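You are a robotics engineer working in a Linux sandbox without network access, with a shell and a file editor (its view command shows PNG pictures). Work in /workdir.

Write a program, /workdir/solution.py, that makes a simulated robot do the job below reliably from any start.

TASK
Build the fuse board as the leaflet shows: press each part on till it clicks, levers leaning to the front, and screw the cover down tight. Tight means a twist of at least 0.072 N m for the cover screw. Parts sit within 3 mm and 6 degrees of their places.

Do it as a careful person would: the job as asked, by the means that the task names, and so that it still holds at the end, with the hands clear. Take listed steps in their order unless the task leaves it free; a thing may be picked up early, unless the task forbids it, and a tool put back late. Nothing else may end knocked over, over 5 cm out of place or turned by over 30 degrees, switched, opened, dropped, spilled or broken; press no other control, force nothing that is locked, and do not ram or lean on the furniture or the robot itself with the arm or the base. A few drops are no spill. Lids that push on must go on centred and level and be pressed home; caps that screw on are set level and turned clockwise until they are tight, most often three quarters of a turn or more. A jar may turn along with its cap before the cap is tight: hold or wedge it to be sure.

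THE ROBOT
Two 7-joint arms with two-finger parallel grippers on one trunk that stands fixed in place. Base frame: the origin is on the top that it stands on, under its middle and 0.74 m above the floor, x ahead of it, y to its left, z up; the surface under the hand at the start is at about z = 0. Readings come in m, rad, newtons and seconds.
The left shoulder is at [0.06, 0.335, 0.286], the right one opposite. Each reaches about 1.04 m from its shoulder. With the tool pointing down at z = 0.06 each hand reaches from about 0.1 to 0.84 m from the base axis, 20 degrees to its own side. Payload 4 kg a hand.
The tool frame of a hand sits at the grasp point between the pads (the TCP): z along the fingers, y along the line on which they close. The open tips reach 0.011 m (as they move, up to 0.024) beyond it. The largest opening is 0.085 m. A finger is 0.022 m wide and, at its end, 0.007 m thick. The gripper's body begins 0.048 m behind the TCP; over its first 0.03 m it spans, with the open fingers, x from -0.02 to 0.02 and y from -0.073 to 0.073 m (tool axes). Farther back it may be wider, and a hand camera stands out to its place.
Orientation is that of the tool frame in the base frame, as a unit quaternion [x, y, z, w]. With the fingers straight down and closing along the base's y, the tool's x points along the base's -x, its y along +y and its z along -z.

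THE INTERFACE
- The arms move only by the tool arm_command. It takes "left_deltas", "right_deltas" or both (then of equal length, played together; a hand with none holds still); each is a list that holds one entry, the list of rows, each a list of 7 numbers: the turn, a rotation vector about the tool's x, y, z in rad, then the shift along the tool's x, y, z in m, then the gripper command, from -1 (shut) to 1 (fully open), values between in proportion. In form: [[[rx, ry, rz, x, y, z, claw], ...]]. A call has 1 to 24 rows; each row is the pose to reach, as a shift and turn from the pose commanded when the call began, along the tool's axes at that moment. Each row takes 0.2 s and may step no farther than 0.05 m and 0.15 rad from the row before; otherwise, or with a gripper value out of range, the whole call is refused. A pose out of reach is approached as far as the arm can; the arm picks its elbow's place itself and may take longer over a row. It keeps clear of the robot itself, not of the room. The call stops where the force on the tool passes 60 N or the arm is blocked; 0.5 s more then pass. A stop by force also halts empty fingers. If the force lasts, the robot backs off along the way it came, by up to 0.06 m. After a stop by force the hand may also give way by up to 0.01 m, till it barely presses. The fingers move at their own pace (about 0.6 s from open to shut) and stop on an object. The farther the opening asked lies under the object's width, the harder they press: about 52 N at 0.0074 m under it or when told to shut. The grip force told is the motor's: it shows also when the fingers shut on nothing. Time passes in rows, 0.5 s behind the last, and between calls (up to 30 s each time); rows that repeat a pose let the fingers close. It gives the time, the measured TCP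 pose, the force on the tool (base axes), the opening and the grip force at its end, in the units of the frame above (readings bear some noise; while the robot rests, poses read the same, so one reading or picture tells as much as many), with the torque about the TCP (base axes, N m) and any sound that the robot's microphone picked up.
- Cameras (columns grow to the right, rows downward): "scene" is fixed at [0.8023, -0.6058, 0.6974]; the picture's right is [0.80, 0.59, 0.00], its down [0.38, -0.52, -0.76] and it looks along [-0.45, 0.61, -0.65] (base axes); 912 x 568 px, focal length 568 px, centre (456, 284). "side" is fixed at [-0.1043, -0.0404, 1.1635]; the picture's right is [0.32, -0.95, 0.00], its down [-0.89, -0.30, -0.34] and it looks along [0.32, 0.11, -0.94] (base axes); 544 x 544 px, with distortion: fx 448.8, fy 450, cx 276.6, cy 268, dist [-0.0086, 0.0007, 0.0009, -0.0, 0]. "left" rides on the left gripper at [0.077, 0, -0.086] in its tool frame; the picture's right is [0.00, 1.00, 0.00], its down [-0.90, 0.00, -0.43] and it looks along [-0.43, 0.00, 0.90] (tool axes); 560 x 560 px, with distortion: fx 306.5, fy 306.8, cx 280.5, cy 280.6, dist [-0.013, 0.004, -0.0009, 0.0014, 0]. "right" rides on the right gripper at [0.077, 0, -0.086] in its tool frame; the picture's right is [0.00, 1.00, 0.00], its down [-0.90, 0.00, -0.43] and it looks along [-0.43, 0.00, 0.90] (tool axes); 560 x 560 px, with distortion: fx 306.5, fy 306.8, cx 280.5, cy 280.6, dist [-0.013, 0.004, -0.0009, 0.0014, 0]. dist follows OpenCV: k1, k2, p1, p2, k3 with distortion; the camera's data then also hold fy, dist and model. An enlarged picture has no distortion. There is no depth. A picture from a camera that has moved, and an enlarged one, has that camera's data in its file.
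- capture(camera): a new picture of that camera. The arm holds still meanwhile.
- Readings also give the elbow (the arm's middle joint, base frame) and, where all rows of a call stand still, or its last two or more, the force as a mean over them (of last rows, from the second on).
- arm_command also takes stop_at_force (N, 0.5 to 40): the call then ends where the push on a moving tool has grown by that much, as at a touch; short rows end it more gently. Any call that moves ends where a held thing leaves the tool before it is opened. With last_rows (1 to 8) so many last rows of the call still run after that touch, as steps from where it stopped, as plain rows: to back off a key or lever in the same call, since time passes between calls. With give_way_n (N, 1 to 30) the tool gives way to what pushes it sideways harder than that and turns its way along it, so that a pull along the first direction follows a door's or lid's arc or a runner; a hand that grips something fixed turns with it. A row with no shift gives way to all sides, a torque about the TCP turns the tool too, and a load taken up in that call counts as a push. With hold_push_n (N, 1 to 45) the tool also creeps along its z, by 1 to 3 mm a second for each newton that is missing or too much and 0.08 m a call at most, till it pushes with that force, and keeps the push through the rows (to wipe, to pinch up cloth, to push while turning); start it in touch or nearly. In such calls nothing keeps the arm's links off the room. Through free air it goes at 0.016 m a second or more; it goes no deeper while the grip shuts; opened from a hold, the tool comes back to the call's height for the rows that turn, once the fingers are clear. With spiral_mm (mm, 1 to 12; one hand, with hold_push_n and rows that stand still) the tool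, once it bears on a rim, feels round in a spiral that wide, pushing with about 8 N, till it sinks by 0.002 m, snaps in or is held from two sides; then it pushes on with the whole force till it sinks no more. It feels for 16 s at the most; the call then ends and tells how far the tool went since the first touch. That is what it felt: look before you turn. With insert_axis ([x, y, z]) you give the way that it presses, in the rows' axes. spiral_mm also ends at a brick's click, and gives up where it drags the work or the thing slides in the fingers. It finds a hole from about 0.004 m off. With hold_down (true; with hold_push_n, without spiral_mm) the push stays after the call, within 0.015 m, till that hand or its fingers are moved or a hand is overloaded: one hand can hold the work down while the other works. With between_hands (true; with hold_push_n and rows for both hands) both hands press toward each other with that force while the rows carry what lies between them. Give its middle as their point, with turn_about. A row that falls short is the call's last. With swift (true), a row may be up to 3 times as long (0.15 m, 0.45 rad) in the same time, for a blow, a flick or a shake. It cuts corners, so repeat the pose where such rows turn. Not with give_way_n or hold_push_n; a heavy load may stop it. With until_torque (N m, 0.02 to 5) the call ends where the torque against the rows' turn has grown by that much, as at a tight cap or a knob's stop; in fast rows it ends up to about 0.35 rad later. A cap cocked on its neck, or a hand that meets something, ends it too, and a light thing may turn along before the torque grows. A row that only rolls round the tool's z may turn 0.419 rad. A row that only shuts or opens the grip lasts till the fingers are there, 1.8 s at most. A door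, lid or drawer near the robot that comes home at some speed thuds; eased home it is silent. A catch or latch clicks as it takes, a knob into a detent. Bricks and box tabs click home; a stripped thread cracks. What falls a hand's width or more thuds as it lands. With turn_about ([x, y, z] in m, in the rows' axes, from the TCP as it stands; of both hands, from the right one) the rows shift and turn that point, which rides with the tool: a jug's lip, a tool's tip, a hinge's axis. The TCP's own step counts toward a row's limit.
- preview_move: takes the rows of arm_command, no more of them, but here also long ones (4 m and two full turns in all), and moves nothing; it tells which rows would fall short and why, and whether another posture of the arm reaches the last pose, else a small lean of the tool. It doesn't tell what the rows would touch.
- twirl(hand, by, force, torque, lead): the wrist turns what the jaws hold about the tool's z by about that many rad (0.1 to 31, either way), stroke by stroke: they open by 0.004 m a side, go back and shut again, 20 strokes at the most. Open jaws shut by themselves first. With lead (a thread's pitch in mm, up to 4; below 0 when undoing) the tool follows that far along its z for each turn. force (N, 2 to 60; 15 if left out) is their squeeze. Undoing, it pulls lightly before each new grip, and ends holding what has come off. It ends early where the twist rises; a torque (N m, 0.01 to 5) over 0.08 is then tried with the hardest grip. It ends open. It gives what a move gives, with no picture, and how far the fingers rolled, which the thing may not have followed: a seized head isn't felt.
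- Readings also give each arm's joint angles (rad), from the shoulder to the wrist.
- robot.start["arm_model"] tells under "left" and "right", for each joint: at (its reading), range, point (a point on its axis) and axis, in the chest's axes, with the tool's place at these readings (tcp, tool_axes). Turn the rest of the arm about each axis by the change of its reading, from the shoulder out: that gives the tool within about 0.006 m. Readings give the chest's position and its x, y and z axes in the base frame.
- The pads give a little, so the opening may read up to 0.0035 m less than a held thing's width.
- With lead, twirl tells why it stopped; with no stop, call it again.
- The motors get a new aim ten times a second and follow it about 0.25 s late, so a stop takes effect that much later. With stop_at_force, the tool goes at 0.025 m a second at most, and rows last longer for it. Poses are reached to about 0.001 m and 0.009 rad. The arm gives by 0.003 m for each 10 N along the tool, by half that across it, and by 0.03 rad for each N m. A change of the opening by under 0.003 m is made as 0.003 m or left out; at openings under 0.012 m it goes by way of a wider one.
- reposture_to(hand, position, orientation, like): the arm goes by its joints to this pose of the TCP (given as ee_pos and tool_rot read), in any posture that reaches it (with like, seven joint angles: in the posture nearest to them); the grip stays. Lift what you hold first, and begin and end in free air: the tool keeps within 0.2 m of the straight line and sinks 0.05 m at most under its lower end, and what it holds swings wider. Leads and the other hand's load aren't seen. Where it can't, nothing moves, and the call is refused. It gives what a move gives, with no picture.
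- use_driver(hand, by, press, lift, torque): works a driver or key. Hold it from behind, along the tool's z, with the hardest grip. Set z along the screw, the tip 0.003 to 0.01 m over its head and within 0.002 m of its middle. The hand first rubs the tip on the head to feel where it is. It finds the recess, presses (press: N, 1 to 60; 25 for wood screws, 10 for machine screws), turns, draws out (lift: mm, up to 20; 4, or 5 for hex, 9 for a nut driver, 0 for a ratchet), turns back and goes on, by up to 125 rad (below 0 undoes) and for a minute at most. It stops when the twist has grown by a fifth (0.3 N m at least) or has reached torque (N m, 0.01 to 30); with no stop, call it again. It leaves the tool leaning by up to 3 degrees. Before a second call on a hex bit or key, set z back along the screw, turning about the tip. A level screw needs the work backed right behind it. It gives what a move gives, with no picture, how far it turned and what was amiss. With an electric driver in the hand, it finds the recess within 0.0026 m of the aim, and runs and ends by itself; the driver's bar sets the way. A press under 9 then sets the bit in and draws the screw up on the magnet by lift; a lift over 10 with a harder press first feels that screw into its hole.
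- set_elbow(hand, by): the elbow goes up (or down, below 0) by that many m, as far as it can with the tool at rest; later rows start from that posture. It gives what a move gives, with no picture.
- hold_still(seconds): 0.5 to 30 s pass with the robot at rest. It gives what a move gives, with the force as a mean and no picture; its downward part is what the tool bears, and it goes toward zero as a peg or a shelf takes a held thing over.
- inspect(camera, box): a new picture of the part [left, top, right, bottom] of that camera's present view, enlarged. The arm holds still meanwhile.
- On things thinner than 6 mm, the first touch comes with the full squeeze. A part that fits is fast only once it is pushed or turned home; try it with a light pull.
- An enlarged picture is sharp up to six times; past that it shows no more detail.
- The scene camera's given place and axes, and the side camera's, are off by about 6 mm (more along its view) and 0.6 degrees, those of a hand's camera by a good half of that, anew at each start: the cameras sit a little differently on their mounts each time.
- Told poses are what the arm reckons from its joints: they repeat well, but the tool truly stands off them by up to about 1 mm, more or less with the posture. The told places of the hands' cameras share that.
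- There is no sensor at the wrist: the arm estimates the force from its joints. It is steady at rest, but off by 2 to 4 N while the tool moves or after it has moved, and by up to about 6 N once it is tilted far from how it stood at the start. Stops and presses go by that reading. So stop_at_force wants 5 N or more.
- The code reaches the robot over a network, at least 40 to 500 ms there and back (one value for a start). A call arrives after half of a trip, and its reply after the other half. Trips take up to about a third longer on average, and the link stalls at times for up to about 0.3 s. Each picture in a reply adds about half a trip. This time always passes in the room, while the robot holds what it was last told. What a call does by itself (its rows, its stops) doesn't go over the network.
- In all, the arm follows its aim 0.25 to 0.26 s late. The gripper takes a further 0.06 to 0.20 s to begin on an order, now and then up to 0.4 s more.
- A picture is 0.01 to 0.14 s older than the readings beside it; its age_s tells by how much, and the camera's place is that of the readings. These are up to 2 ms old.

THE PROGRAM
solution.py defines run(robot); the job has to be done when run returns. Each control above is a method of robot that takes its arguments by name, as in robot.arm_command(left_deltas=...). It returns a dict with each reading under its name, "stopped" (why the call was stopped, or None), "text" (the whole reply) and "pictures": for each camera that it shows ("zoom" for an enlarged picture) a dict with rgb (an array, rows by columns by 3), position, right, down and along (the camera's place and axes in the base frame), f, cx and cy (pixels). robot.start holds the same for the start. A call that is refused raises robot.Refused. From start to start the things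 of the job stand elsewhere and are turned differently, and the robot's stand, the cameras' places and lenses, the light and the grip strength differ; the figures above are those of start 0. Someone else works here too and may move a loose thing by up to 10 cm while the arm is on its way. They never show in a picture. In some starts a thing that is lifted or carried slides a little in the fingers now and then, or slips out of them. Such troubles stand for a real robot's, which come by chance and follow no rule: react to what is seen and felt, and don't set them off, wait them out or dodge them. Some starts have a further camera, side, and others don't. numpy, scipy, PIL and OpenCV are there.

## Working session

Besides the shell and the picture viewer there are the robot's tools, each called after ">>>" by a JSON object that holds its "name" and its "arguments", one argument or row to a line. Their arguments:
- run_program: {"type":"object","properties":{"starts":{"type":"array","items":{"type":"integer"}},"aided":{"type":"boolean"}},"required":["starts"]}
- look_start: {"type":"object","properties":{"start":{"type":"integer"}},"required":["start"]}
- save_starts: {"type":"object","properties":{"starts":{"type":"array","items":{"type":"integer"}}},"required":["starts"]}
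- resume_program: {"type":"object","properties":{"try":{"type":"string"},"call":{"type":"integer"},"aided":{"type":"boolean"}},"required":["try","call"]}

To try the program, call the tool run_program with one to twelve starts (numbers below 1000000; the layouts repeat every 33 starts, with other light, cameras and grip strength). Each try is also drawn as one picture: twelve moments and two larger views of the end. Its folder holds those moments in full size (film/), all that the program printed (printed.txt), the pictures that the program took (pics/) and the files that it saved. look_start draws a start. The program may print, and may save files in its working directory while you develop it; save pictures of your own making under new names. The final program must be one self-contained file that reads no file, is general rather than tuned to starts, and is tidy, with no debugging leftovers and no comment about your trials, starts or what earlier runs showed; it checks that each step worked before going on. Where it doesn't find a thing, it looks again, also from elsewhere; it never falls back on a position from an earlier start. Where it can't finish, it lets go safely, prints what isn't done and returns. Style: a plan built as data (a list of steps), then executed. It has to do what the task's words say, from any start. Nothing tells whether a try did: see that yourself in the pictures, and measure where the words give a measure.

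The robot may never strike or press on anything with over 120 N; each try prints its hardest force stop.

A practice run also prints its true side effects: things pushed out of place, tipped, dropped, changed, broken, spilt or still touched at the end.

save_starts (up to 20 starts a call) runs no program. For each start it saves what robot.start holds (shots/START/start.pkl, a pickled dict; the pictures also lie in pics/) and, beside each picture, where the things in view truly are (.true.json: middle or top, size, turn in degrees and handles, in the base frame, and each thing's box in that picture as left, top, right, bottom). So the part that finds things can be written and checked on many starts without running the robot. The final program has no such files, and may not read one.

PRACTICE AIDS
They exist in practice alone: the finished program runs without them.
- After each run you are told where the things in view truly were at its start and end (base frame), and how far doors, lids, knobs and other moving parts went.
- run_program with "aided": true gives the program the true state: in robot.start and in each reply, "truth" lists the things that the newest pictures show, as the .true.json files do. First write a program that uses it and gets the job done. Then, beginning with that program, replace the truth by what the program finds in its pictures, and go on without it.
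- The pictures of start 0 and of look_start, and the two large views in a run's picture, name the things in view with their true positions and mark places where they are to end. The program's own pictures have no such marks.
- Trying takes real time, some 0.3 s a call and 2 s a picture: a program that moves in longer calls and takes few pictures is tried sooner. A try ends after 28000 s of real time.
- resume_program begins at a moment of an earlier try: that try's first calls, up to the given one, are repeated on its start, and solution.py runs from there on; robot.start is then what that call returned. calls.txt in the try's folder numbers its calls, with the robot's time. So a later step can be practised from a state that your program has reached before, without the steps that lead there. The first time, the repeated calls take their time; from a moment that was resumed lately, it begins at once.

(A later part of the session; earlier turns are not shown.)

```bash
cd /workdir && sed -n '/STEP 8/,/STEP 9/p' runs/068_start445/trace.txt | grep -v "look " | cut -c1-170 | head -70
```

```text
[391 670s] ## STEP 8 press on the grey breaker
[392 674s]   l mv 11  [624.  400.4 478.5] F [ 1.6  0.7 -2. ] op 85.3 g 0.2 q [-0.2  0.4  0.   0.9 -0.1  1.4 -0.2]
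[393 675s]   l mv 3  [623.1 447.3 535.9] F [ 1.7  1.5 -1. ] op 85.3 g 0.1
[394 678s]   r mv 11  [190.5  37.3 136.5] F [-1.1  0.2  0.4] op 60.0 g 0.0 q [ 1.1  0.4 -0.2  1.9  0.1  0.8 -1.8]
[394 678s]   approach 0.1s ('right', 45, 0.3, 0)
[395 678s]   find 0.3s grey breaker:0.75@[183.4  37.9  41. ]
[396 679s]   r mv 1  [189.   35.8 134.3] F [-1.1  0.7 -0.1] op 60.0 g 0.1
[397 683s]   r mv 15 {'stop_at_force': 9} [188.1  34.7  74.2] F [-1.4 -1.4 -0.9] op 60.0 g 0.1
[398 685s]   r mv 2  [188.1  35.1  74.6] F [-1.3 -1.8 -0.5] op 44.7 g 48.7
[399 686s]   r mv 5  [188.   34.8 134.7] F [ 0.6 -1.  -0.9] op 44.7 g 48.5
[400 686s]   in hand 0.2s grey breaker support 0.76 [-0.4  0.6 -0.1] [ 0.3 -0.4 -0.1]
[401 688s]   r mv 13  [208.4  33.9 205.1] F [-1.3 -0.9  1.6] op 0.0 g 35.9 q [ 1.   0.3 -0.2  1.8  0.1  1.  -1.7] heard: thud stopped in row 4 (right hand): the held thin
[401 688s] ##   the right arm was stopped: stopped in row 4 (right hand): the held thing left the tool; the commanded pose is now the measured one
[402 689s]   l mv 2  [623.1 447.3 535.8] F [ 1.8  1.5 -1. ] op 85.3 g 0.0
[403 690s]   r mv 2  [208.4  34.  205.1] F [-2.4  0.2  0.9] op 0.0 g 36.9
[404 692s]   r mv 2  [208.4  34.  205.1] F [-2.3  0.2  0.9] op 84.7 g 0.1
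[405 695s]   r mv 11  [ 556.1 -136.3  379.1] F [-0.8  0.8  0.6] op 84.7 g 0.1 q [ 0.3  0.3 -0.1  1.4  0.   1.2 -0.7]
[406 698s]   r mv 10  [ 622.1 -447.4  537.8] F [ 2.5 -0.3  0.4] op 84.7 g 0.0 q [-0.1  0.2  0.1  1.  -0.   1.3  0. ]
[407 700s]   l mv 11  [547.3 191.5 405.8] F [ 1.4  0.7 -0.6] op 85.3 g 0.0 q [ 0.   0.3 -0.3  1.3  0.1  1.3  0.9]
[408 703s]   l mv 11  [349.5  50.2 305.6] F [ 0.1  1.1 -0.4] op 85.3 g 0.1 q [ 0.2  0.3 -0.7  1.6  0.1  1.3  1.8]
[409 705s]   l mv 5  [268.2  36.5 272.4] F [0.2 0.4 1.2] op 85.3 g 0.1
[410 705s]   find 0.6s grey breaker:0.93@[233.   54.6   8.8]
[411 709s]   l mv 12  [277.9  34.5 211.8] F [-0.3 -0.6 -0.2] op 85.3 g 0.0 q [ 0.7  0.5 -0.4  1.6  0.1  1.4  0.6]
[412 711s]   l mv 6  [282.6  33.8 185.7] F [-1.9  0.7  1.5] op 85.3 g 0.2
[413 711s]   find 0.9s grey breaker:0.86@[233.   54.1   8.8]
[414 716s]   l mv 11  [516.4 317.2 425.4] F [ 0.4  0.2 -0.3] op 85.3 g 0.1 q [0.2 0.1 0.1 1.4 0.  1.4 0.2]
[415 718s]   l mv 6  [621.8 449.1 537.1] F [ 0.1  0.7 -0.9] op 85.3 g 0.1
[416 721s]   r mv 11  [533.3 -72.5 321.4] F [-1.4 -1.5  0.7] op 64.7 g 0.1 q [ 0.4  0.3 -0.1  1.4  0.1  1.1 -0.4]
[417 725s]   r mv 14  [194.8  47.8  84.2] F [-0.3 -0.9  0.8] op 64.7 g 0.0 q [ 1.   0.6 -0.3  2.   0.2  0.7 -0.9]
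[417 725s]   approach 0.3s ('right', 50, 2.5, 0)
[418 725s]   find 0.3s grey breaker:0.90@[232.1  54.6   8.8]
[419 727s]   r mv 1  [193.2  49.6  84.1] F [-1.2 -1.2  0.3] op 64.7 g 0.0
[420 730s]   r mv 15 {'stop_at_force': 9} [195.   48.3  25.3] F [ 0.8 -1.3  1. ] op 64.7 g 0.1
[421 732s]   r mv 2  [194.2  49.2  25.8] F [ 0.4 -2.   0.5] op 49.9 g 48.1
[422 734s]   r mv 5  [193.9  48.8  86. ] F [ 0.1 -0.2 -1.1] op 49.9 g 48.2
[423 734s]   in hand 0.1s grey breaker support 0.86 [ 0.1  0.5 -0.4] [ 0.  -0.3 -0.3]
[423 734s]   route 3.1s NONE
[424 740s]   r mv 13  [529.  -76.  324.6] F [ 0.8 -0.2 -0.1] op 49.9 g 48.9 q [ 0.4  0.3 -0.1  1.4  0.1  1.1 -0.4]
[425 744s]   r mv 12  [ 623.5 -448.7  535.5] F [0.3 1.1 0.9] op 49.9 g 47.9 q [-0.1  0.3  0.1  1.  -0.   1.3  0. ]
[425 744s]   route 1.3s NONE
[425 744s] ##   no route for the right arm
[426 746s]   l mv 2  [621.7 448.7 536.4] F [ 0.1  0.4 -1.7] op 85.3 g 0.1
[427 747s]   r mv 2  [ 623.6 -448.5  535.1] F [0.2 1.4 0.7] op 49.9 g 48.8
[428 750s]   r mv 11  [580.  -71.9 336.3] F [-0.8 -0.5  0.2] op 49.9 g 48.7 q [ 0.1  0.4 -0.3  1.4 -0.2  0.9  0.8]
[429 753s]   r mv 10  [326.2 109.2 176.4] F [-0.2 -0.2 -0.3] op 49.9 g 48.6 q [ 0.4  0.5 -0.7  1.9 -0.   0.5  1.3]
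[430 757s]   l mv 11  [364.4 249.3 245.5] F [-2.7 -1.  -2.1] op 33.6 g 0.0 q [-0.4  0.5  0.1  2.  -0.8  1.5  1. ]
[431 758s]   l mv 2  [339.6 229.  219.7] F [-2.1 -0.3 -1.8] op 33.6 g 0.1
[432 758s]   r mv 1  [326.1 109.1 177. ] F [-0.5 -0.3 -0.7] op 49.9 g 48.8
[433 758s]   in hand 0.1s grey breaker support 0.87 [ 0.1  0.5 -0.5] [ 0.  -0.4 -0.3]
[435 760s]   l mv 1  [340.6 230.4 218.6] F [-1.5  0.4 -2. ] op 33.6 g 0.1
[436 764s]   l mv 19 {'stop_at_force': 9} [322.3 165.3 186. ] F [-1.4 -0.3 -2.5] op 33.6 g 0.2
[437 766s]   l mv 2  [322.4 165.5 186.7] F [-1.1  0.2 -2.5] op 17.7 g 48.4
[438 767s]   r mv 2  [326.1 109.1 176.8] F [-0.7 -0.1  0.1] op 65.3 g 0.0
[439 769s]   r mv 5  [330.3  75.2 243.6] F [-0.9  0.3  0.2] op 65.3 g 0.0
[440 772s]   r mv 11  [ 509.3 -245.3  423. ] F [ 0.2 -2.5  1.8] op 65.3 g 0.0 q [-0.5 -0.  -0.5  1.7 -0.4  1.   0.9]
[441 774s]   r mv 8  [ 621.6 -448.6  534.7] F [-0.9 -0.6 -1.1] op 64.7 g 0.0 q [-0.4  0.3 -0.3  1.   0.1  1.3 -0.1]
[442 777s]   l mv 11  [331.1 188.2 139. ] F [-2.8 -1.4  0.3] op 17.7 g 48.5 q [-0.3  0.9 -0.3  1.8 -0.4  1.4  2. ]
[443 779s]   l mv 8  [336.4 201.9 109.7] F [-2.1 -1.  -0.3] op 17.7 g 48.2 q [-0.2  0.8 -0.4  1.8 -0.2  1.2  2.5]
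[444 779s]   in hand 0.0s grey breaker support 0.89 [ 0.3  0.3 -0.3] [ 0.4 -0.4  0.1]
[445 780s]   l mv 1  [337.2 202.5 110.7] F [-1.6 -0.4 -1.2] op 17.7 g 49.0
[446 784s]   l mv 14 {'stop_at_force': 9} [336.  201.7  56. ] F [-1.4 -0.7 -0.4] op 17.7 g 49.1
[447 786s]   l mv 8 {'stop_at_force': 5} [336.4 201.6  50.2] F [-2.2 -0.2  0.8] op 17.7 g 48.9 stopped in row 8 (left hand): the force on the tool changed by as much as w
[448 787s]   l mv 2  [336.4 201.5  50.1] F [-2.5 -0.2  0.1] op 32.8 g 0.2
[449 789s]   l mv 4  [336.6 202.2 110.3] F [-0.1  0.  -2. ] op 32.8 g 0.1
[450 789s]   find 0.5s grey breaker:0.77@[324.8 194.3  41. ]
[451 792s]   l mv 11  [479.6 325.7 323.5] F [-0.6  0.1 -2.7] op 32.8 g 0.2 q [-0.6  0.3 -0.2  1.7 -0.6  1.3  1.8]
[452 795s]   l mv 12  [622.8 447.5 535.4] F [ 0.3  0.9 -0.5] op 32.8 g 0.1 q [-0.2  0.2 -0.   1.   0.   1.3 -0. ]
[453 798s]   r mv 11  [603.8 -51.5 328.7] F [-0.3 -0.7 -0.5] op 60.0 g 0.0 q [ 0.2  0.6 -0.6  1.1  0.3  1.3  0.3]
[454 802s]   r mv 13  [326.5 188.4 136.3] F [-1.2  0.3 -0.4] op 60.0 g 0.1 q [ 0.8  0.9 -0.7  1.2  0.6  1.2  0.6]
[454 802s]   approach 0.3s ('right', 45, 0.3, 0)
```

```bash
cd /workdir; cat tmp/cfg.txt; ls runs | tail -15; wc -l src/*.py; cat tools/build.py
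```

```text
dict()
063_start8
064_start434
065_start434
066_start431
067_start431
068_start437
068_start439
068_start440
068_start441
068_start442
068_start443
068_start444
068_start445
068_start446
068_start447
   216 src/a_geometry.py
   118 src/b_chain.py
   109 src/c_shapes.py
    43 src/c_shapes_robot.py
   155 src/d_vision.py
   197 src/d_vision_search.py
   125 src/e_things.py
   159 src/f_arm.py
   352 src/g_planner.py
    96 src/h_pilot.py
   284 src/i_scout.py
   224 src/j_hands.py
   298 src/k_fitter.py
    62 src/z_plan.py
  2438 total
import glob,sys
src=''.join(open(f).read() for f in sorted(glob.glob('/workdir/src/*.py')))
open('/workdir/lib.py','w').write(src)
if len(sys.argv)>1: open('/workdir/solution.py','w').write(src+''.join(open(f).read() for f in sys.argv[1:] if f!='final'))
```

```bash
cd /workdir; python tools/build.py final; cp solution.py tmp/solution_ctx19a.py; wc solution.py; awk 'length>140' solution.py | wc -l; grep -n "open(\|pickle\|truth\|cfg\|import " solution.py; cat src/z_plan.py src/k_fitter.py
```

```text
  2438  16186 131061 solution.py
0
8:import heapq
9:import itertools
10:import math
11:from contextlib import suppress
12:from copy import copy
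13:from dataclasses import dataclass, field, replace
14:from functools import cache, cached_property, partial
16:import cv2
17:import numpy as np
18:from scipy.optimize import least_squares
19:from scipy.spatial import ConvexHull
20:from scipy.spatial.transform import Rotation


# ---------------------------------------------------------------- the plan

MODULES = {"isolator": "red", "surge module": "orange", "earth leakage trip": "black", "purple breaker": "purple",
           "blue breaker": "blue", "grey breaker": "grey", "yellow breaker": "yellow", "green breaker": "green", "blank": "dark"}
HOLES = {"left": (-SCREW_X, 0, COVER_TOP), "right": (SCREW_X, 0, COVER_TOP)}
INTO_TRAY = [(0, 0, 60), (0, 0, 10)]
ONTO_RAIL = [(-5, 0, 92), (-5, 0, 30), (-0.2, 0, 25), (0, 0, 11)]
TRIES = 10


def make_things():
    holder = Thing("screw holder", holder_shape((-HOLDER_X, HOLDER_X)), [UPRIGHT], bulk=holder_shape(), loose=False, part=False)
    return [Thing("box", box_shape(), [UPRIGHT], loose=False),
            holder, screw("first screw", holder, -HOLDER_X), screw("second screw", holder, HOLDER_X),
            Thing("leaflet", leaflet_shape(), [shift(y=-95 * MM)], bulk=leaflet_bulk(), loose=False, part=False),
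            *itertools.starmap(module, MODULES.items()), bar("green bar", "green"), bar("blue bar", "blue"), busbar(), cover(), driver()]


def make_plan():
    """The steps in the leaflet's order: a label, what to do, and with what. Places are in mm in the frame of the box."""
    plan = [("find everything", Fitter.survey, {})]
    plan += [(f"press on the {name}", Fitter.press_on, dict(name=name, place=(x, TRAY_Y, 30.5), way=INTO_TRAY, twins=[UPRIGHT, HALF_TURN]))
             for name, x in (("green bar", -TRAY_X), ("blue bar", TRAY_X))]
    plan += [(f"press on the {name}", Fitter.press_on, dict(name=name, place=(SLOTS[colour][0], RAIL_Y, 9), way=ONTO_RAIL))
             for name, colour in MODULES.items()]
    plan += [("press on the busbar", Fitter.press_on, dict(name="busbar", place=(-27, -52, 51.5), way=[(0, 0, 50), (0, 0, 12)])),
             ("put on the cover", Fitter.put_on_cover, dict(name="cover", place=(0, 0, 40), way=[(0, 0, 62), (0, 0, 38)]))]
    plan += [(f"set a screw in the {side} hole", Fitter.set_screw, dict(hole=hole, way=[(0, 0, 40), (0, 0, 12)]))
             for side, hole in HOLES.items()]
    plan += [(f"tighten the screw on the {side}", Fitter.tighten, dict(hole=hole, way=[(0, 0, 28), (0, 0, 9)]))
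             for side, hole in HOLES.items()]
    return plan + [("put the screwdriver back", Fitter.put_back, dict(name="screwdriver")), ("take the hands away", Fitter.withdraw, {})]


def carry_out(fitter, action, arguments):
    """Does one step, taking it up again after each snag."""
    fitter.planner.care, fitter.planner.padding = 1.0, PADDING
    for arm in fitter.arms:
        arm.errand, arm.shunned = None, []
    for attempt in range(TRIES):
        try:
            if attempt:
                fitter.hands.take_stock()
            return action(fitter, **arguments)
        except Snag as snag:
            print(f"  {snag}")
    raise Stuck("it went wrong too often")


def run(robot):
    fitter, plan = Fitter(robot, make_things()), make_plan()
    for index, (label, action, arguments) in enumerate(plan):
        print(label)
        try:
            carry_out(fitter, action, arguments)
        except Exception as reason:
            fitter.give_up()
            print(f"Stopped: {reason}. Not done: {'; '.join(step[0] for step in plan[index:])}.")
            return
    print("The fuse board is built.")


# ---------------------------------------------------------------- the steps of the job

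HARDEST_PUSH = 52                   # newtons
TWIST = 0.3                         # N m to which the screws are done up: well over the noise of the reading
DRIVER_PUSH = 12                    # newtons
STROKE, STROKES = 270 * DEG, 14     # of the screwdriver
UNWIND = 3 * DEG                    # by which it is turned back to free its tip
RECESS = 3 * MM                     # how deep that goes into a head
SEATED = 3.5 * MM                   # how far above its place the cover may be felt or seen to sit
HEAD = np.array([0, 0, 20 * MM])    # the top of a screw
SCREW_DEPTH = 13                    # mm by which a screw sinks into its hole before it is turned


class Landing:
    """Guides a thing to its berth under the eyes of both hands, measuring it against a fixed anchor."""

    def __init__(self, hands, thing, berth, anchor, span=0.11):
        self.hands, self.scout, self.thing, self.berth, self.anchor, self.span = hands, hands.scout, thing, berth, anchor, span
        thing.sockets = berth.poses[:1] if thing.part else ()
        self.arm, self.target = hands.bring(thing, berth)
        foot = thing.shape.skin[thing.shape.skin[:, 2] < 0.051]
        self.marks = foot[::len(foot) // 40]
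        self.helper = hands.pilot.watch(self.arm, self.target, apply(self.target, self.marks))
        self.tool, self.top, self.resting = self.target @ self.arm.grip.pose, self.arm.pose[2, 3], self.arm.force

    @property
    def height(self):
        """Of the thing above its place."""
        return self.arm.pose[2, 3] - self.tool[2, 3]

    def leave(self):
        self.arm.rise(max(self.top - self.arm.pose[2, 3], 0))

    def back_out(self, reason):
        self.leave()
        raise Snag(f"the {self.thing.name} {reason}")

    def views(self, *arms):
        here, there = (apply(T, self.marks.mean(0)) for T in (self.thing.pose, self.target))
        return [self.scout.look(arm, (here + there) / 2, self.span + np.linalg.norm(here - there) / 2) for arm in arms if arm]

    def locate(self):
        """Finds where the held thing is, and so where the tool has to go. Gives the thing's pose."""
        if not self.arm.grips(self.arm.grip):
            self.back_out("is no longer held as it was")
        whole, _ = self.hands.see_load(self.arm)
        own = self.views(self.arm) if self.anchor.small else [whole]
        seen = self.scout.gauge(self.arm, own + self.views(self.helper), self.anchor)
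        self.tool = self.target @ inv(seen.pose) @ self.arm.pose
        return seen.pose

    def descend(self):
        """Takes the thing along its way, and holds it exactly at the last point of that."""
        arm, way = self.arm, self.berth.way
        self.locate()
        if not self.hands.planner.docking(arm, self.thing, arm.grip, replace(self.berth, poses=[self.target])):
            self.back_out("has slid in the fingers")
        arm.go(pose(way[0]) @ self.tool)
        arm.trim(pose(way[0]) @ self.tool)
        arm.heard = ""
        for offset in way[1:]:
            if arm.feel(pose(offset) @ self.tool, TOUCH):
                self.back_out(f"met something {self.height / MM:.0f} mm above its place")
        self.align()

    def align(self):
        arm, offset = self.arm, pose(self.berth.way[-1])
        for _ in range(3):
            errors = np.abs(apply(self.locate(), self.marks) - apply(offset @ self.target, self.marks)).max(0)
            if errors.max() > 9 * MM:
                self.back_out("has slid in the fingers")
            if np.all(errors < (0.6 * MM, 0.6 * MM, 2 * MM)):
                break
            arm.play([offset @ self.tool])
            arm.trim(offset @ self.tool)
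        self.resting = arm.force

    def touch(self, force=7):
        """Goes straight down till it touches, or is a little under the place."""
        self.arm.feel(raised(self.arm.pose, -self.height - 5 * MM), force, 1.5 * MM)

    def press(self):
        """Pushes straight down, ever harder, till there is a click. Tells whether there was one."""
        arm = self.arm
        self.touch()
        arm.trim(raised(self.tool, self.height))
        for push in range(15, 2 * HARDEST_PUSH, 7):
            if "snap" in arm.heard or arm.force[2] - self.resting[2] > HARDEST_PUSH:
                break
            arm.bear(min(push, HARDEST_PUSH + 6), self.resting, self.tool[:3, 3])
        arm.ease(self.resting)
        return "snap" in arm.heard

    def release(self):
        self.arm.ease(self.resting)
        self.hands.let_go(self.arm, self.arm.grip.width + SLACK, self.target)
        self.thing.loose, self.thing.seen = False, None

    def check_seat(self):
        thing, views = self.thing, self.views(self.arm, self.helper)
        seen = best_fit(thing.shape, thing.pose, views, pose(thing.middle), PLACE_SPREAD, steps(z=(0, 4, 8)), ())
        if (apply(seen.pose, self.marks) - apply(self.target, self.marks))[:, 2].max() > SEATED:
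            thing.pose = seen.pose
            raise Snag(f"the {thing.name} doesn't sit in its place")


class Winder:
    """Turns a screw with the driver that a hand holds to its head."""

    def __init__(self, arm, screw, top):
        self.arm, self.screw, self.top = arm, screw, top
        self.start, self.twists, self.seats = arm.load.pose, [], []

    @property
    def tip(self):
        return self.arm.load.pose[:3, 3]

    @property
    def head(self):
        return apply(self.screw.pose, HEAD)

    @property
    def twist(self):
        """On the tool, over what has been usual."""
        return self.arm.torque[2] - np.median(self.twists)

    def push(self, rows):
        self.arm.step([np.eye(4)] * rows, hold_push_n=DRIVER_PUSH)

    def tight(self):
        """Whether two readings show enough of a twist."""
        if self.twist < TWIST:
            return False
        self.push(2)
        return self.twist > 0.8 * TWIST

    def stroke(self):
        """Presses the tip into the head and turns. Tells how far, and whether the screw is then tight."""
        arm, track = self.arm, []
        self.push(7)
        for angle in np.arange(9) * STROKE / 9:
            track.append((angle, self.tip))
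            self.twists.append(arm.torque[2])
            stopped = arm.roll(STROKE / 9, hold_push_n=DRIVER_PUSH)
            if stopped or not arm.grips(arm.grip) or np.linalg.norm(self.tip[:2] - self.start[:2, 3]) > 4.5 * MM:
                raise Snag(f"the screwdriver has slid off the {self.screw.name}")
            self.screw.pose = raised(self.screw.pose, np.clip(self.tip[2] + RECESS, self.top + 2 * MM, self.head[2]) - self.head[2])
            if tight := self.tight():
                break
        deepest = min(tip[2] for _, tip in self.seats + track)
        self.seats += [(turned, tip) for turned, tip in track if tip[2] < deepest + 1.2 * MM]
        return angle + STROKE / 9, tight

    def recess(self):
        """Where the tip has to be as a stroke begins. Held a little off its axis, it seems to go round a small circle in the recess."""
        terms = np.array([(1, np.exp(-1j * angle)) for angle, _ in self.seats] + [(0, 0.7)])
        place = np.linalg.lstsq(terms, np.array([complex(*tip[:2]) for _, tip in self.seats] + [0]), rcond=None)[0].sum()
        return np.array([place.real, place.imag, self.head[2] - RECESS])

    def swing_back(self, angle):
        """Draws the tip out, turns back, and holds it over the recess again."""
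        arm, place = self.arm, self.recess() + 2 * RECESS * self.start[:3, 2]
        arm.step([pose(height * MM * self.start[:3, 2] @ arm.pose[:3, :3]) for height in (6, 12)])
        if self.tip[2] < place[2] - MM:
            arm.rise(place[2] - self.tip[2])
        for _ in range(2):
            arm.roll(-angle / 2)
        arm.play([pose(place, self.start[:3, :3]) @ arm.grip.pose])
        for _ in range(3):
            if np.linalg.norm((place - self.tip)[:2]) > 0.35 * MM:
                arm.play([pose(place - self.tip) @ arm.pose])

    def wind(self):
        """Turns till the screw is tight, and gives the twist. While its head stands high, it has to be so at two strokes."""
        was_tight = False
        for _ in range(STROKES):
            (angle, tight), twist = self.stroke(), self.twist
            self.arm.roll(-UNWIND)
            if tight and (was_tight or self.head[2] < self.top + 6.5 * MM):
                return twist
            self.swing_back(angle - UNWIND)
            was_tight = tight
        raise Snag(f"the {self.screw.name} doesn't get tight")


class Fitter:
    def __init__(self, robot, things):
        self.things = {thing.name: thing for thing in things}
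        self.arms, self.box = [Arm(robot, "left"), Arm(robot, "right")], self.things["box"]
        self.screws = [thing for thing in things if thing.name.endswith("screw")]
        self.planner = Planner(self.arms, self.box, things, [(shape, np.eye(4)) for shape in mast_shapes()])
        self.pilot = Pilot(self.planner)
        self.scout = Scout(self.planner, self.pilot)
        self.hands = Hands(self.planner, self.pilot, self.scout)

    def berth(self, place, way, twins=(UPRIGHT,), lean=17 * DEG, frame=None):
        """A berth from a place and a way in, given in mm in the frame of the box or in another one."""
        frame = self.box.pose if frame is None else frame
        return Berth([frame @ pose(np.multiply(place, MM)) @ twin for twin in twins], np.multiply(way, MM) @ self.box.pose[:3, :3].T, lean)

    def survey(self):
        self.scout.survey()

    def press_on(self, name, place, way, twins=(UPRIGHT,)):
        landing = Landing(self.hands, self.things[name], self.berth(place, way, twins), self.box)
        landing.descend()
        if not landing.press():
            landing.locate()
            if not landing.press():
                landing.leave()
                self.hands.check_load(landing.arm)
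                self.hands.put_aside(landing.arm)
                raise Snag(f"the {name} didn't click")
        landing.release()

    def put_on_cover(self, name, place, way):
        landing = Landing(self.hands, self.things[name], self.berth(place, way, lean=35 * DEG), self.box, span=0.19)
        landing.descend()
        landing.touch(TOUCH)
        if landing.height > SEATED:
            landing.back_out(f"met something {landing.height / MM:.0f} mm above its place")
        landing.release()
        landing.check_seat()

    def set_screw(self, hole, way):
        """Takes whichever screw is the readiest. One that has slipped into the hole stays there."""
        hole = self.box.pose @ pose(np.multiply(hole, MM))
        seat = raised(hole, -SCREW_DEPTH * MM)
        screw = max((each for each in self.screws if each.loose),
                    key=lambda each: (np.allclose(each.pose, seat), bool(self.hands.holder(each)), round(each.pose[2, 2])))
        screw.sockets = (screw.sockets[0], seat)
        if not np.allclose(screw.pose, seat):
            self.insert(screw, hole, seat, way)
        screw.loose = False

    def insert(self, screw, hole, seat, way):
        if screw.pose[2, 2] < -0.99:        # on its head, it may be taken from any side
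            sides = (at for at in screw.pose @ ROUND if any(self.planner.holds(screw, at, self.planner.everyway(screw))))
            screw.pose = next(sides, screw.pose)
        berth = self.berth((0, 0, 4 - SCREW_DEPTH), way, ROUND, 47 * DEG, hole)
        arm, target = self.hands.bring(screw, berth)
        error, support = self.scout.centre(arm, disc_shape(3.4), hole)
        tool = (error if support > 0.6 else UPRIGHT) @ target @ arm.grip.pose
        arm.go(pose(berth.way[-1]) @ tool)
        arm.seek(8, 6)
        if arm.pose[2, 3] > tool[2, 3] + 2.5 * MM or not arm.grips(arm.grip):
            arm.rise(berth.way[0][2])
            raise Snag(f"the {screw.name} doesn't go into its hole")
        self.hands.let_go(arm, arm.grip.width + SLACK, seat)
        if not self.scout.stands(screw, seat, arm):
            raise Snag(f"the {screw.name} isn't seen in its hole")

    def over_head(self, screw, driver, way):
        """The most upright berth in which the driver can turn a screw; if possible, in the hand that has it."""
        head, holder = apply(screw.pose, HEAD), self.hands.holder(driver)
        leaning = [[pose(head) @ turn(unit(np.cross(Z, arm.chain.shoulder - head)) * lean * DEG) @ spun
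                    for arm in self.arms[:2 if lean else 1] for spun in ROUND] for lean in (0, 3, 6, 9, 11.5)]
        berths = [Berth(poses, np.multiply(way, MM), 17 * DEG, STROKE + 0.2, spares) for poses, spares in itertools.pairwise(leaning)]
        kept = (berth for berth in berths if holder and self.planner.docking(holder, driver, holder.grip, berth))
        for berth in itertools.chain(kept, (berth for berth in berths if self.planner.finishers(driver, berth))):
            return berth
        raise Stuck(f"the {screw.name} is out of the screwdriver's reach")

    def tighten(self, hole, way):
        hole, driver = apply(self.box.pose, np.multiply(hole, MM)), self.things["screwdriver"]
        screw = min(self.screws, key=lambda each: np.linalg.norm(each.middle - hole))
        landing = Landing(self.hands, driver, self.over_head(screw, driver, way), screw, span=0.04)
        landing.descend()
        self.pilot.park(self.planner.other(landing.arm))
        landing.touch(5)
        try:
            twist = Winder(landing.arm, screw, COVER_TOP * MM).wind()
        finally:
            landing.leave()
        print(f"  tight at {twist:.2f} N m")

    def put_back(self, name):
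        tool = self.things[name]
        places = tool.home @ np.array([shift(y=aside * MM) for aside in (0, -8, 8, -16, 16)])
        place = places[np.argmax(tool.shape.clearance(places, self.planner.bodies(tool), 0.07))]
        self.hands.set_down(*self.hands.bring(tool, Berth([place], np.array([HOVER * Z]), 66 * DEG)))

    def withdraw(self):
        for arm in self.arms:
            self.pilot.park(arm)

    def give_up(self):
        """Sets down what the hands hold and takes them away, as far as that can be done."""
        for action in (self.hands.put_aside, self.hands.lay_down, lambda arm: self.hands.sink(arm, raised(arm.pose, -arm.pose[2, 3]))):
            for arm in self.arms:
                with suppress(Snag, Stuck):
                    if arm.load:
                        action(arm)
        for arm in self.arms:
            with suppress(Snag):
                self.pilot.park(arm)
```

```bash
cd /workdir; cat src/j_hands.py src/h_pilot.py
```

```text
# ---------------------------------------------------------------- taking, passing on and setting down

TOUCH = 9                           # newtons by which the push grows when the hand meets something


class Hands:
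    """Gets a thing into the grip that its berth calls for."""

    def __init__(self, planner, pilot, scout):
        self.planner, self.pilot, self.scout = planner, pilot, scout

    def holder(self, thing):
        return next((arm for arm in self.planner.arms if arm.load is thing), None)

    def arrive(self, arm, path, alone=True):
        """Brings the tool to the start of a short path that it has to follow next."""
        if not self.pilot.travel(arm, path[0], path, alone):
            raise Snag(f"no route for the {arm.side} arm")

    def see_load(self, arm):
        """Looks at what a hand holds. Gives the view, and whether the thing could be made out in it."""
        thing, before = arm.load, arm.load.middle
        if not arm.grips(arm.grip):
            raise Snag(f"the {thing.name} is no longer held as it was")
        view = self.scout.look(arm)
        support = 1 if thing.small else self.scout.sense_load(arm, view)
        return view, support > (0.45 if np.linalg.norm(thing.middle - before) < 6 * MM else 0.58)

    def check_load(self, arm):
        """The same in free air, where a thing that can't be made out is laid down to be taken anew. Gives the view."""
        thing, (view, clear) = arm.load, self.see_load(arm)
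        if not clear:
            arm.play([arm.pose] * 2)
            if arm.grips(arm.grip):
                self.lay_down(arm)
                self.scout.search(thing)
            raise Snag(f"the {thing.name} can't be made out in the hand")
        return view

    def approach(self, thing, holds):
        """Brings a hand over a thing for the first of the (arm, grip) that has a route, and gives that pair or None."""
        for arm, grip in itertools.islice(holds, 6):
            path, arm.claw = descent(thing.pose @ grip.pose), grip.ready
            if self.pilot.travel(arm, path[0], path):
                return arm, grip
        return None

    def pick(self, thing, arm, grip):
        """Takes the thing over which the hand hovers."""
        for _ in range(3):
            before = thing.pose
            if not self.scout.respot(arm, thing):
                self.scout.search(thing)
            if thing.small and before[2, 2] * thing.pose[2, 2] > 0.99:      # on end, it is the same all round
                thing.pose = pose(thing.pose[:3, 3], before[:3, :3])
            distance, angle = gap(before, thing.pose)
            tool = thing.pose @ grip.pose
            if gap(arm.pose, raised(tool, HOVER))[0] > 0.02 or angle > 0.3 or self.planner.fits(arm, thing, thing.pose, grip) == math.inf:
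                raise Snag(f"the {thing.name} is not as it was")
            arm.go(raised(tool, HOVER))
            if distance < 5 * MM:
                break
        if arm.feel(tool, TOUCH) and arm.pose[2, 3] > tool[2, 3] + 2.5 * MM:
            arm.go(raised(tool, HOVER))
            raise Snag(f"the hand met something over the {thing.name}")
        if thing.small and abs(thing.pose[2, 2]) < 0.5:                     # lying, it is so low that the fingertips have to touch down
            arm.feel(raised(tool, -2.5 * MM), 5, 1.2 * MM)
        arm.set_claw(0)
        if not arm.grips(grip):
            width = arm.opening
            arm.set_claw(max(grip.ready, width + SLACK))
            arm.go(raised(tool, HOVER))
            self.scout.search(thing)
            raise Snag(f"the fingers shut to {width:.0f} mm at the {thing.name}")
        place = thing.pose
        arm.hold(thing, grip)
        if stopped := arm.play(line(arm.pose, raised(arm.pose, HOVER), 0.012)):
            if arm.grips(grip):
                arm.feel(tool, TOUCH)
                self.let_go(arm, grip.ready, place)
            raise Snag(f"the {thing.name} wasn't lifted: {stopped}")
        thing.nest, thing.home = None, place if thing.home is None else thing.home
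        self.check_load(arm)

    def let_go(self, arm, opening, at):
        """Leaves the held thing at a pose, and rises clear of it."""
        thing = arm.load
        arm.hold(None, None)
        thing.pose = at
        arm.set_claw(opening)
        arm.rise(HOVER)

    def set_down(self, arm, at):
        """Sets the held thing on the bench."""
        thing = arm.load
        self.arrive(arm, descent(at @ arm.grip.pose))
        self.scout.review(self.check_load(arm), thing)
        tool = at @ arm.grip.pose
        if not self.scout.vacant(thing, at) or gripper_shape(arm.grip.width).lowest(tool) < 0:
            raise Snag(f"the {thing.name} can't be set down as planned")
        arm.go(raised(tool, HOVER))
        resting = arm.force
        if not arm.feel(raised(tool, 6 * MM), TOUCH):
            arm.feel(raised(tool, -3 * MM), 5, 1.2 * MM)
        if arm.pose[2, 3] > tool[2, 3] + 5 * MM:
            arm.go(raised(tool, HOVER))
            raise Snag(f"something is under the {thing.name}")
        arm.ease(resting)
        self.let_go(arm, arm.grip.ready, at)
        if thing.small or not self.scout.respot(arm, thing):
            self.scout.search(thing)

    def sink(self, arm, tool):
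        """Goes down toward a pose till what the hand holds touches something, and leaves it there."""
        resting = arm.force
        arm.feel(tool, 6)
        arm.ease(resting)
        self.let_go(arm, FULL_OPENING, arm.load.pose)

    def lay_down(self, arm):
        """Lowers what a hand holds, however it sits there, till it touches a free part of the bench, and lets go."""
        thing = arm.load
        for tool in itertools.islice(self.planner.clearings(arm), 5):
            top = raised(tool, thing.shape.radius + HOVER)
            if np.allclose(tool[:2], arm.pose[:2]) or self.pilot.travel(arm, top, through([top, tool])):
                return self.sink(arm, tool)
        raise Stuck(f"there is no place to set the {thing.name} down")

    def hand_over(self, giver, meeting):
        thing, taker, grip = giver.load, self.planner.other(giver), meeting.grip
        self.arrive(giver, advance(meeting.pose @ giver.grip.pose)[::-1])
        taker.claw = grip.ready
        self.arrive(taker, advance(thing.pose @ grip.pose), alone=False)
        giver.play([giver.pose])
        self.check_load(giver)
        if not self.planner.compatible(giver.grip, grip, 2 * SNUG):
            raise Snag(f"the {thing.name} has slid too far to be handed over")
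        frame, starts = pose(thing.middle, taker.pose[:3, :3]), steps(x=(-3.5, 0, 3.5), y=(-3, 0, 3))
        seen = best_fit(thing.shape, thing.pose, [self.scout.look(taker)], frame, np.repeat([1.5 * MM, 0.01], 3), starts, ())
        tool = seen.pose @ grip.pose
        taker.go(clear := tool @ shift(z=-STANDOFF))
        if not taker.feel(tool, TOUCH):
            taker.set_claw(0)
        if taker.claw or not taker.grips(grip):
            taker.set_claw(grip.ready)
            taker.go(clear)
            raise Snag(f"the {taker.side} hand didn't get hold of the {thing.name}")
        giver.set_claw(giver.grip.ready)
        giver.hold(None, None)
        taker.hold(thing, grip)
        giver.go(giver.pose @ shift(z=-STANDOFF), 0.015)

    def make_way(self, thing):
        """Moves a part that keeps the hands from a thing to a free place. Tells whether there was one that could be moved."""
        planner = self.planner
        for blocker, reserved in planner.blockers(thing):
            everyway = planner.everyway(blocker)
            holds = ((arm, grip) for arm, grip, _ in itertools.islice(planner.holds(blocker, blocker.pose, everyway), 10)
                     if not resting_grip(blocker, grip) or planner.stopover(arm, blocker, grip, everyway, reserved) is not None)
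            if hold := self.approach(blocker, holds):
                self.pick(blocker, *hold)
                self.put_aside(hold[0], reserved)
                return True
        return False

    def put_aside(self, arm, reserved=()):
        planner, thing = self.planner, arm.load
        everyway = planner.everyway(thing)
        if not resting_grip(thing, arm.grip):
            if meeting := planner.meeting(arm, thing, arm.grip, [hold for hold in everyway if resting_grip(thing, hold[1])]):
                self.hand_over(arm, meeting)
                arm = planner.other(arm)
        if (at := planner.stopover(arm, thing, arm.grip, everyway, reserved)) is not None:
            return self.set_down(arm, at)
        self.lay_down(arm)
        self.scout.search(thing)

    def bring(self, thing, berth):
        """Ends with the thing held over its berth. Gives the arm, and the pose that the thing is to get."""
        planner = self.planner
        for arm in planner.arms:
            if arm.load not in (None, thing):
                self.put_aside(arm)
        finishers, spare = planner.finishers(thing, berth), replace(berth, poses=berth.spares)
        for _ in range(12):
            if not (arm := self.holder(thing)):
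                if hold := self.approach(thing, planner.first_holds(thing, finishers)):
                    self.pick(thing, *hold)
                elif not self.make_way(thing):
                    planner.care = max(planner.care - 0.3, 0.4)
                    self.scout.search(thing)
                    raise Snag(f"no way to take the {thing.name} is found")
            elif docking := planner.docking(arm, thing, arm.grip, berth) or planner.docking(arm, thing, arm.grip, spare):
                self.arrive(arm, berth.path(docking[1], arm.grip))
                self.check_load(arm)
                if planner.docking(arm, thing, arm.grip, replace(berth, poses=[docking[1]])):
                    return arm, docking[1]
            elif meeting := planner.meeting(arm, thing, arm.grip, finishers):
                self.hand_over(arm, meeting)
            elif (at := planner.stopover(arm, thing, arm.grip, finishers)) is not None \
                    or (at := planner.stopover(arm, thing, arm.grip, planner.passers(thing, finishers))) is not None:
                self.set_down(arm, at)
            else:
                self.put_aside(arm)
        raise Snag(f"the {thing.name} doesn't get into a good grip")

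    def take_stock(self):
        """After a snag: notes where it came, and finds out whether what was held still is."""
        for arm in self.planner.arms:
            if arm.errand is not None:
                arm.shunned.append((arm.errand, SETBACK))
        for arm in self.planner.arms:
            arm.play([arm.pose] * 2)
            if (thing := arm.load) and not arm.grips(arm.grip):
                if arm.opening > 3:
                    self.lay_down(arm)
                arm.hold(None, None)
                arm.set_claw(FULL_OPENING)
                self.scout.search(thing)
        for thing in self.planner.things:
            if thing.pose is None and self.planner.bench is not None:
                self.scout.search(thing)


# ---------------------------------------------------------------- moving about

ALL_ROUND = np.arange(12) * 30 * DEG
WATCH_DISTANCE = 0.28


def sight_lines(tilt, count):
    """Directions all round that are tilt degrees off the vertical."""
    return spin(Z, np.arange(count) * 2 * math.pi / count) @ spin(Y, tilt * DEG) @ -Z


def eye_pose(eye, target, heading):
    """The tool pose from which the hand's camera, on the side of heading, sees target well clear of the fingers."""
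    ahead = unit(np.subtract(target, eye))
    side = unit(np.cross(ahead, (math.cos(heading), math.sin(heading), 0)))
    return pose(eye, np.column_stack([np.cross(side, ahead), side, ahead])) @ turn(Y * 8 * DEG) @ pose(-CAMERA)


class Pilot:
    """Takes the arms along planned routes, one at a time."""

    def __init__(self, planner):
        self.planner = planner
        self.trails = {arm: [] for arm in planner.arms}

    def drive(self, arm, goal, then=()):
        """Tells whether there was a route. An arm that balks goes back the way it came, and the arms keep farther apart after that."""
        if (rows := self.planner.route(arm, goal, then)) is None:
            return False
        way = [arm.pose, *rows]
        try:
            arm.run(rows)
        except Balk:
            self.planner.padding = WIDE_PADDING
            arm.play(way[np.argmin([np.dot(gap(arm.pose, T), (1, 0.3)) for T in way])::-1])
            raise
        if len(rows) > 6:
            self.trails[arm] = way[-2::-1]
        return True

    def retrace(self, arm):
        """Backs out of a tight place by the way that the arm came."""
        trail, self.trails[arm] = self.trails[arm], []
        if trail and gap(arm.pose, trail[0])[0] < 0.05:
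            arm.run([*line(arm.pose, trail[0], 0.02), *trail])

    def park(self, arm):
        """Takes an arm up and aside, and straightens out its joints if they have wound up."""
        goal = arm.chain.tool(arm.parked)
        if gap(arm.pose, goal)[0] > 0.02 and not self.drive(arm, goal):
            self.retrace(arm)
            if not self.drive(arm, goal):
                arm.rise(max(goal[2, 3] - 0.04 - arm.pose[2, 3], 0))
        if np.abs(arm.q - arm.parked).max() > 0.7 and arm.pose[2, 3] > goal[2, 3] - 0.1:
            arm.reposture(goal, arm.parked)

    def travel(self, arm, goal, then=(), alone=True):
        """Brings the tool to goal, the other arm out of the way first. Tells whether there was a route."""
        arm.errand = goal
        if alone:
            self.park(self.planner.other(arm))
        if self.drive(arm, goal, then):
            return True
        self.park(arm)
        if not (arrived := self.drive(arm, goal, then)):
            arm.shunned.append((goal, math.inf))
        return arrived

    def aim(self, arms, target, distance, sights, headings=ALL_ROUND, busy=()):
        """Brings one of the arms' cameras to see target along the best of the (direction, cost). Gives that arm, or None."""
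        planner, bodies = self.planner, self.planner.bodies() + list(busy)
        tools = np.array([eye_pose(target - distance * sight, target, heading) for sight, _ in sights for heading in headings])
        roomy = planner.room(gripper_shape(FULL_OPENING), tools, bodies, 0.03) >= 0.03
        tools, costs = tools[roomy], np.repeat([cost for _, cost in sights], len(headings))[roomy]
        ranks = sorted((cost, i, k) for i, arm in enumerate(arms) for cost, k in planner.ranked(arm, tools, costs))
        reachable = ((arms[i], tools[k]) for _, i, k in ranks[:150] if planner.reaches(arms[i], tools[k:k + 1], busy=busy))
        return next((arm for arm, tool in itertools.islice(reachable, 3) if self.travel(arm, tool, alone=not busy)), None)

    def overlook(self, arms, target, distance, headings=ALL_ROUND):
        """The same, from above."""
        sights = [(-Z, 0.0)] + [(sight, tilt / 40) for tilt in (20, 40) for sight in sight_lines(tilt, 8)]
        return self.aim(arms, target, distance, sights, headings)

    def watch(self, worker, at, marks):
        """Brings the idle arm's camera to see points on the worker's load at a pose, from where the worker's own can't judge them."""
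        tool, target = at @ worker.grip.pose, marks.mean(0)
        along = worker.chain.follow(worker.q, line(worker.pose, tool, 0.02))
        down = [(gripper_shape(worker.grip.width + SLACK), tool), *worker.links(worker.q if along is None else along[-1], PADDING)]
        own, bodies = unit(target - apply(tool, CAMERA)), self.planner.bodies(worker.load) + down
        sights = [(sight, 5 * (1 - in_sight(target - WATCH_DISTANCE * sight, marks, bodies).mean())
                   + 2 * (sight @ tool[:3, 0]) ** 2 + 2 * (sight @ own) ** 2) for tilt in (35, 50, 65) for sight in sight_lines(tilt, 16)]
        helper = self.planner.other(worker)
        helper.claw = FULL_OPENING
        return self.aim([helper], target, WATCH_DISTANCE, sights, busy=[*worker.bodies(PADDING), *down, (worker.load.shape, at)])
```

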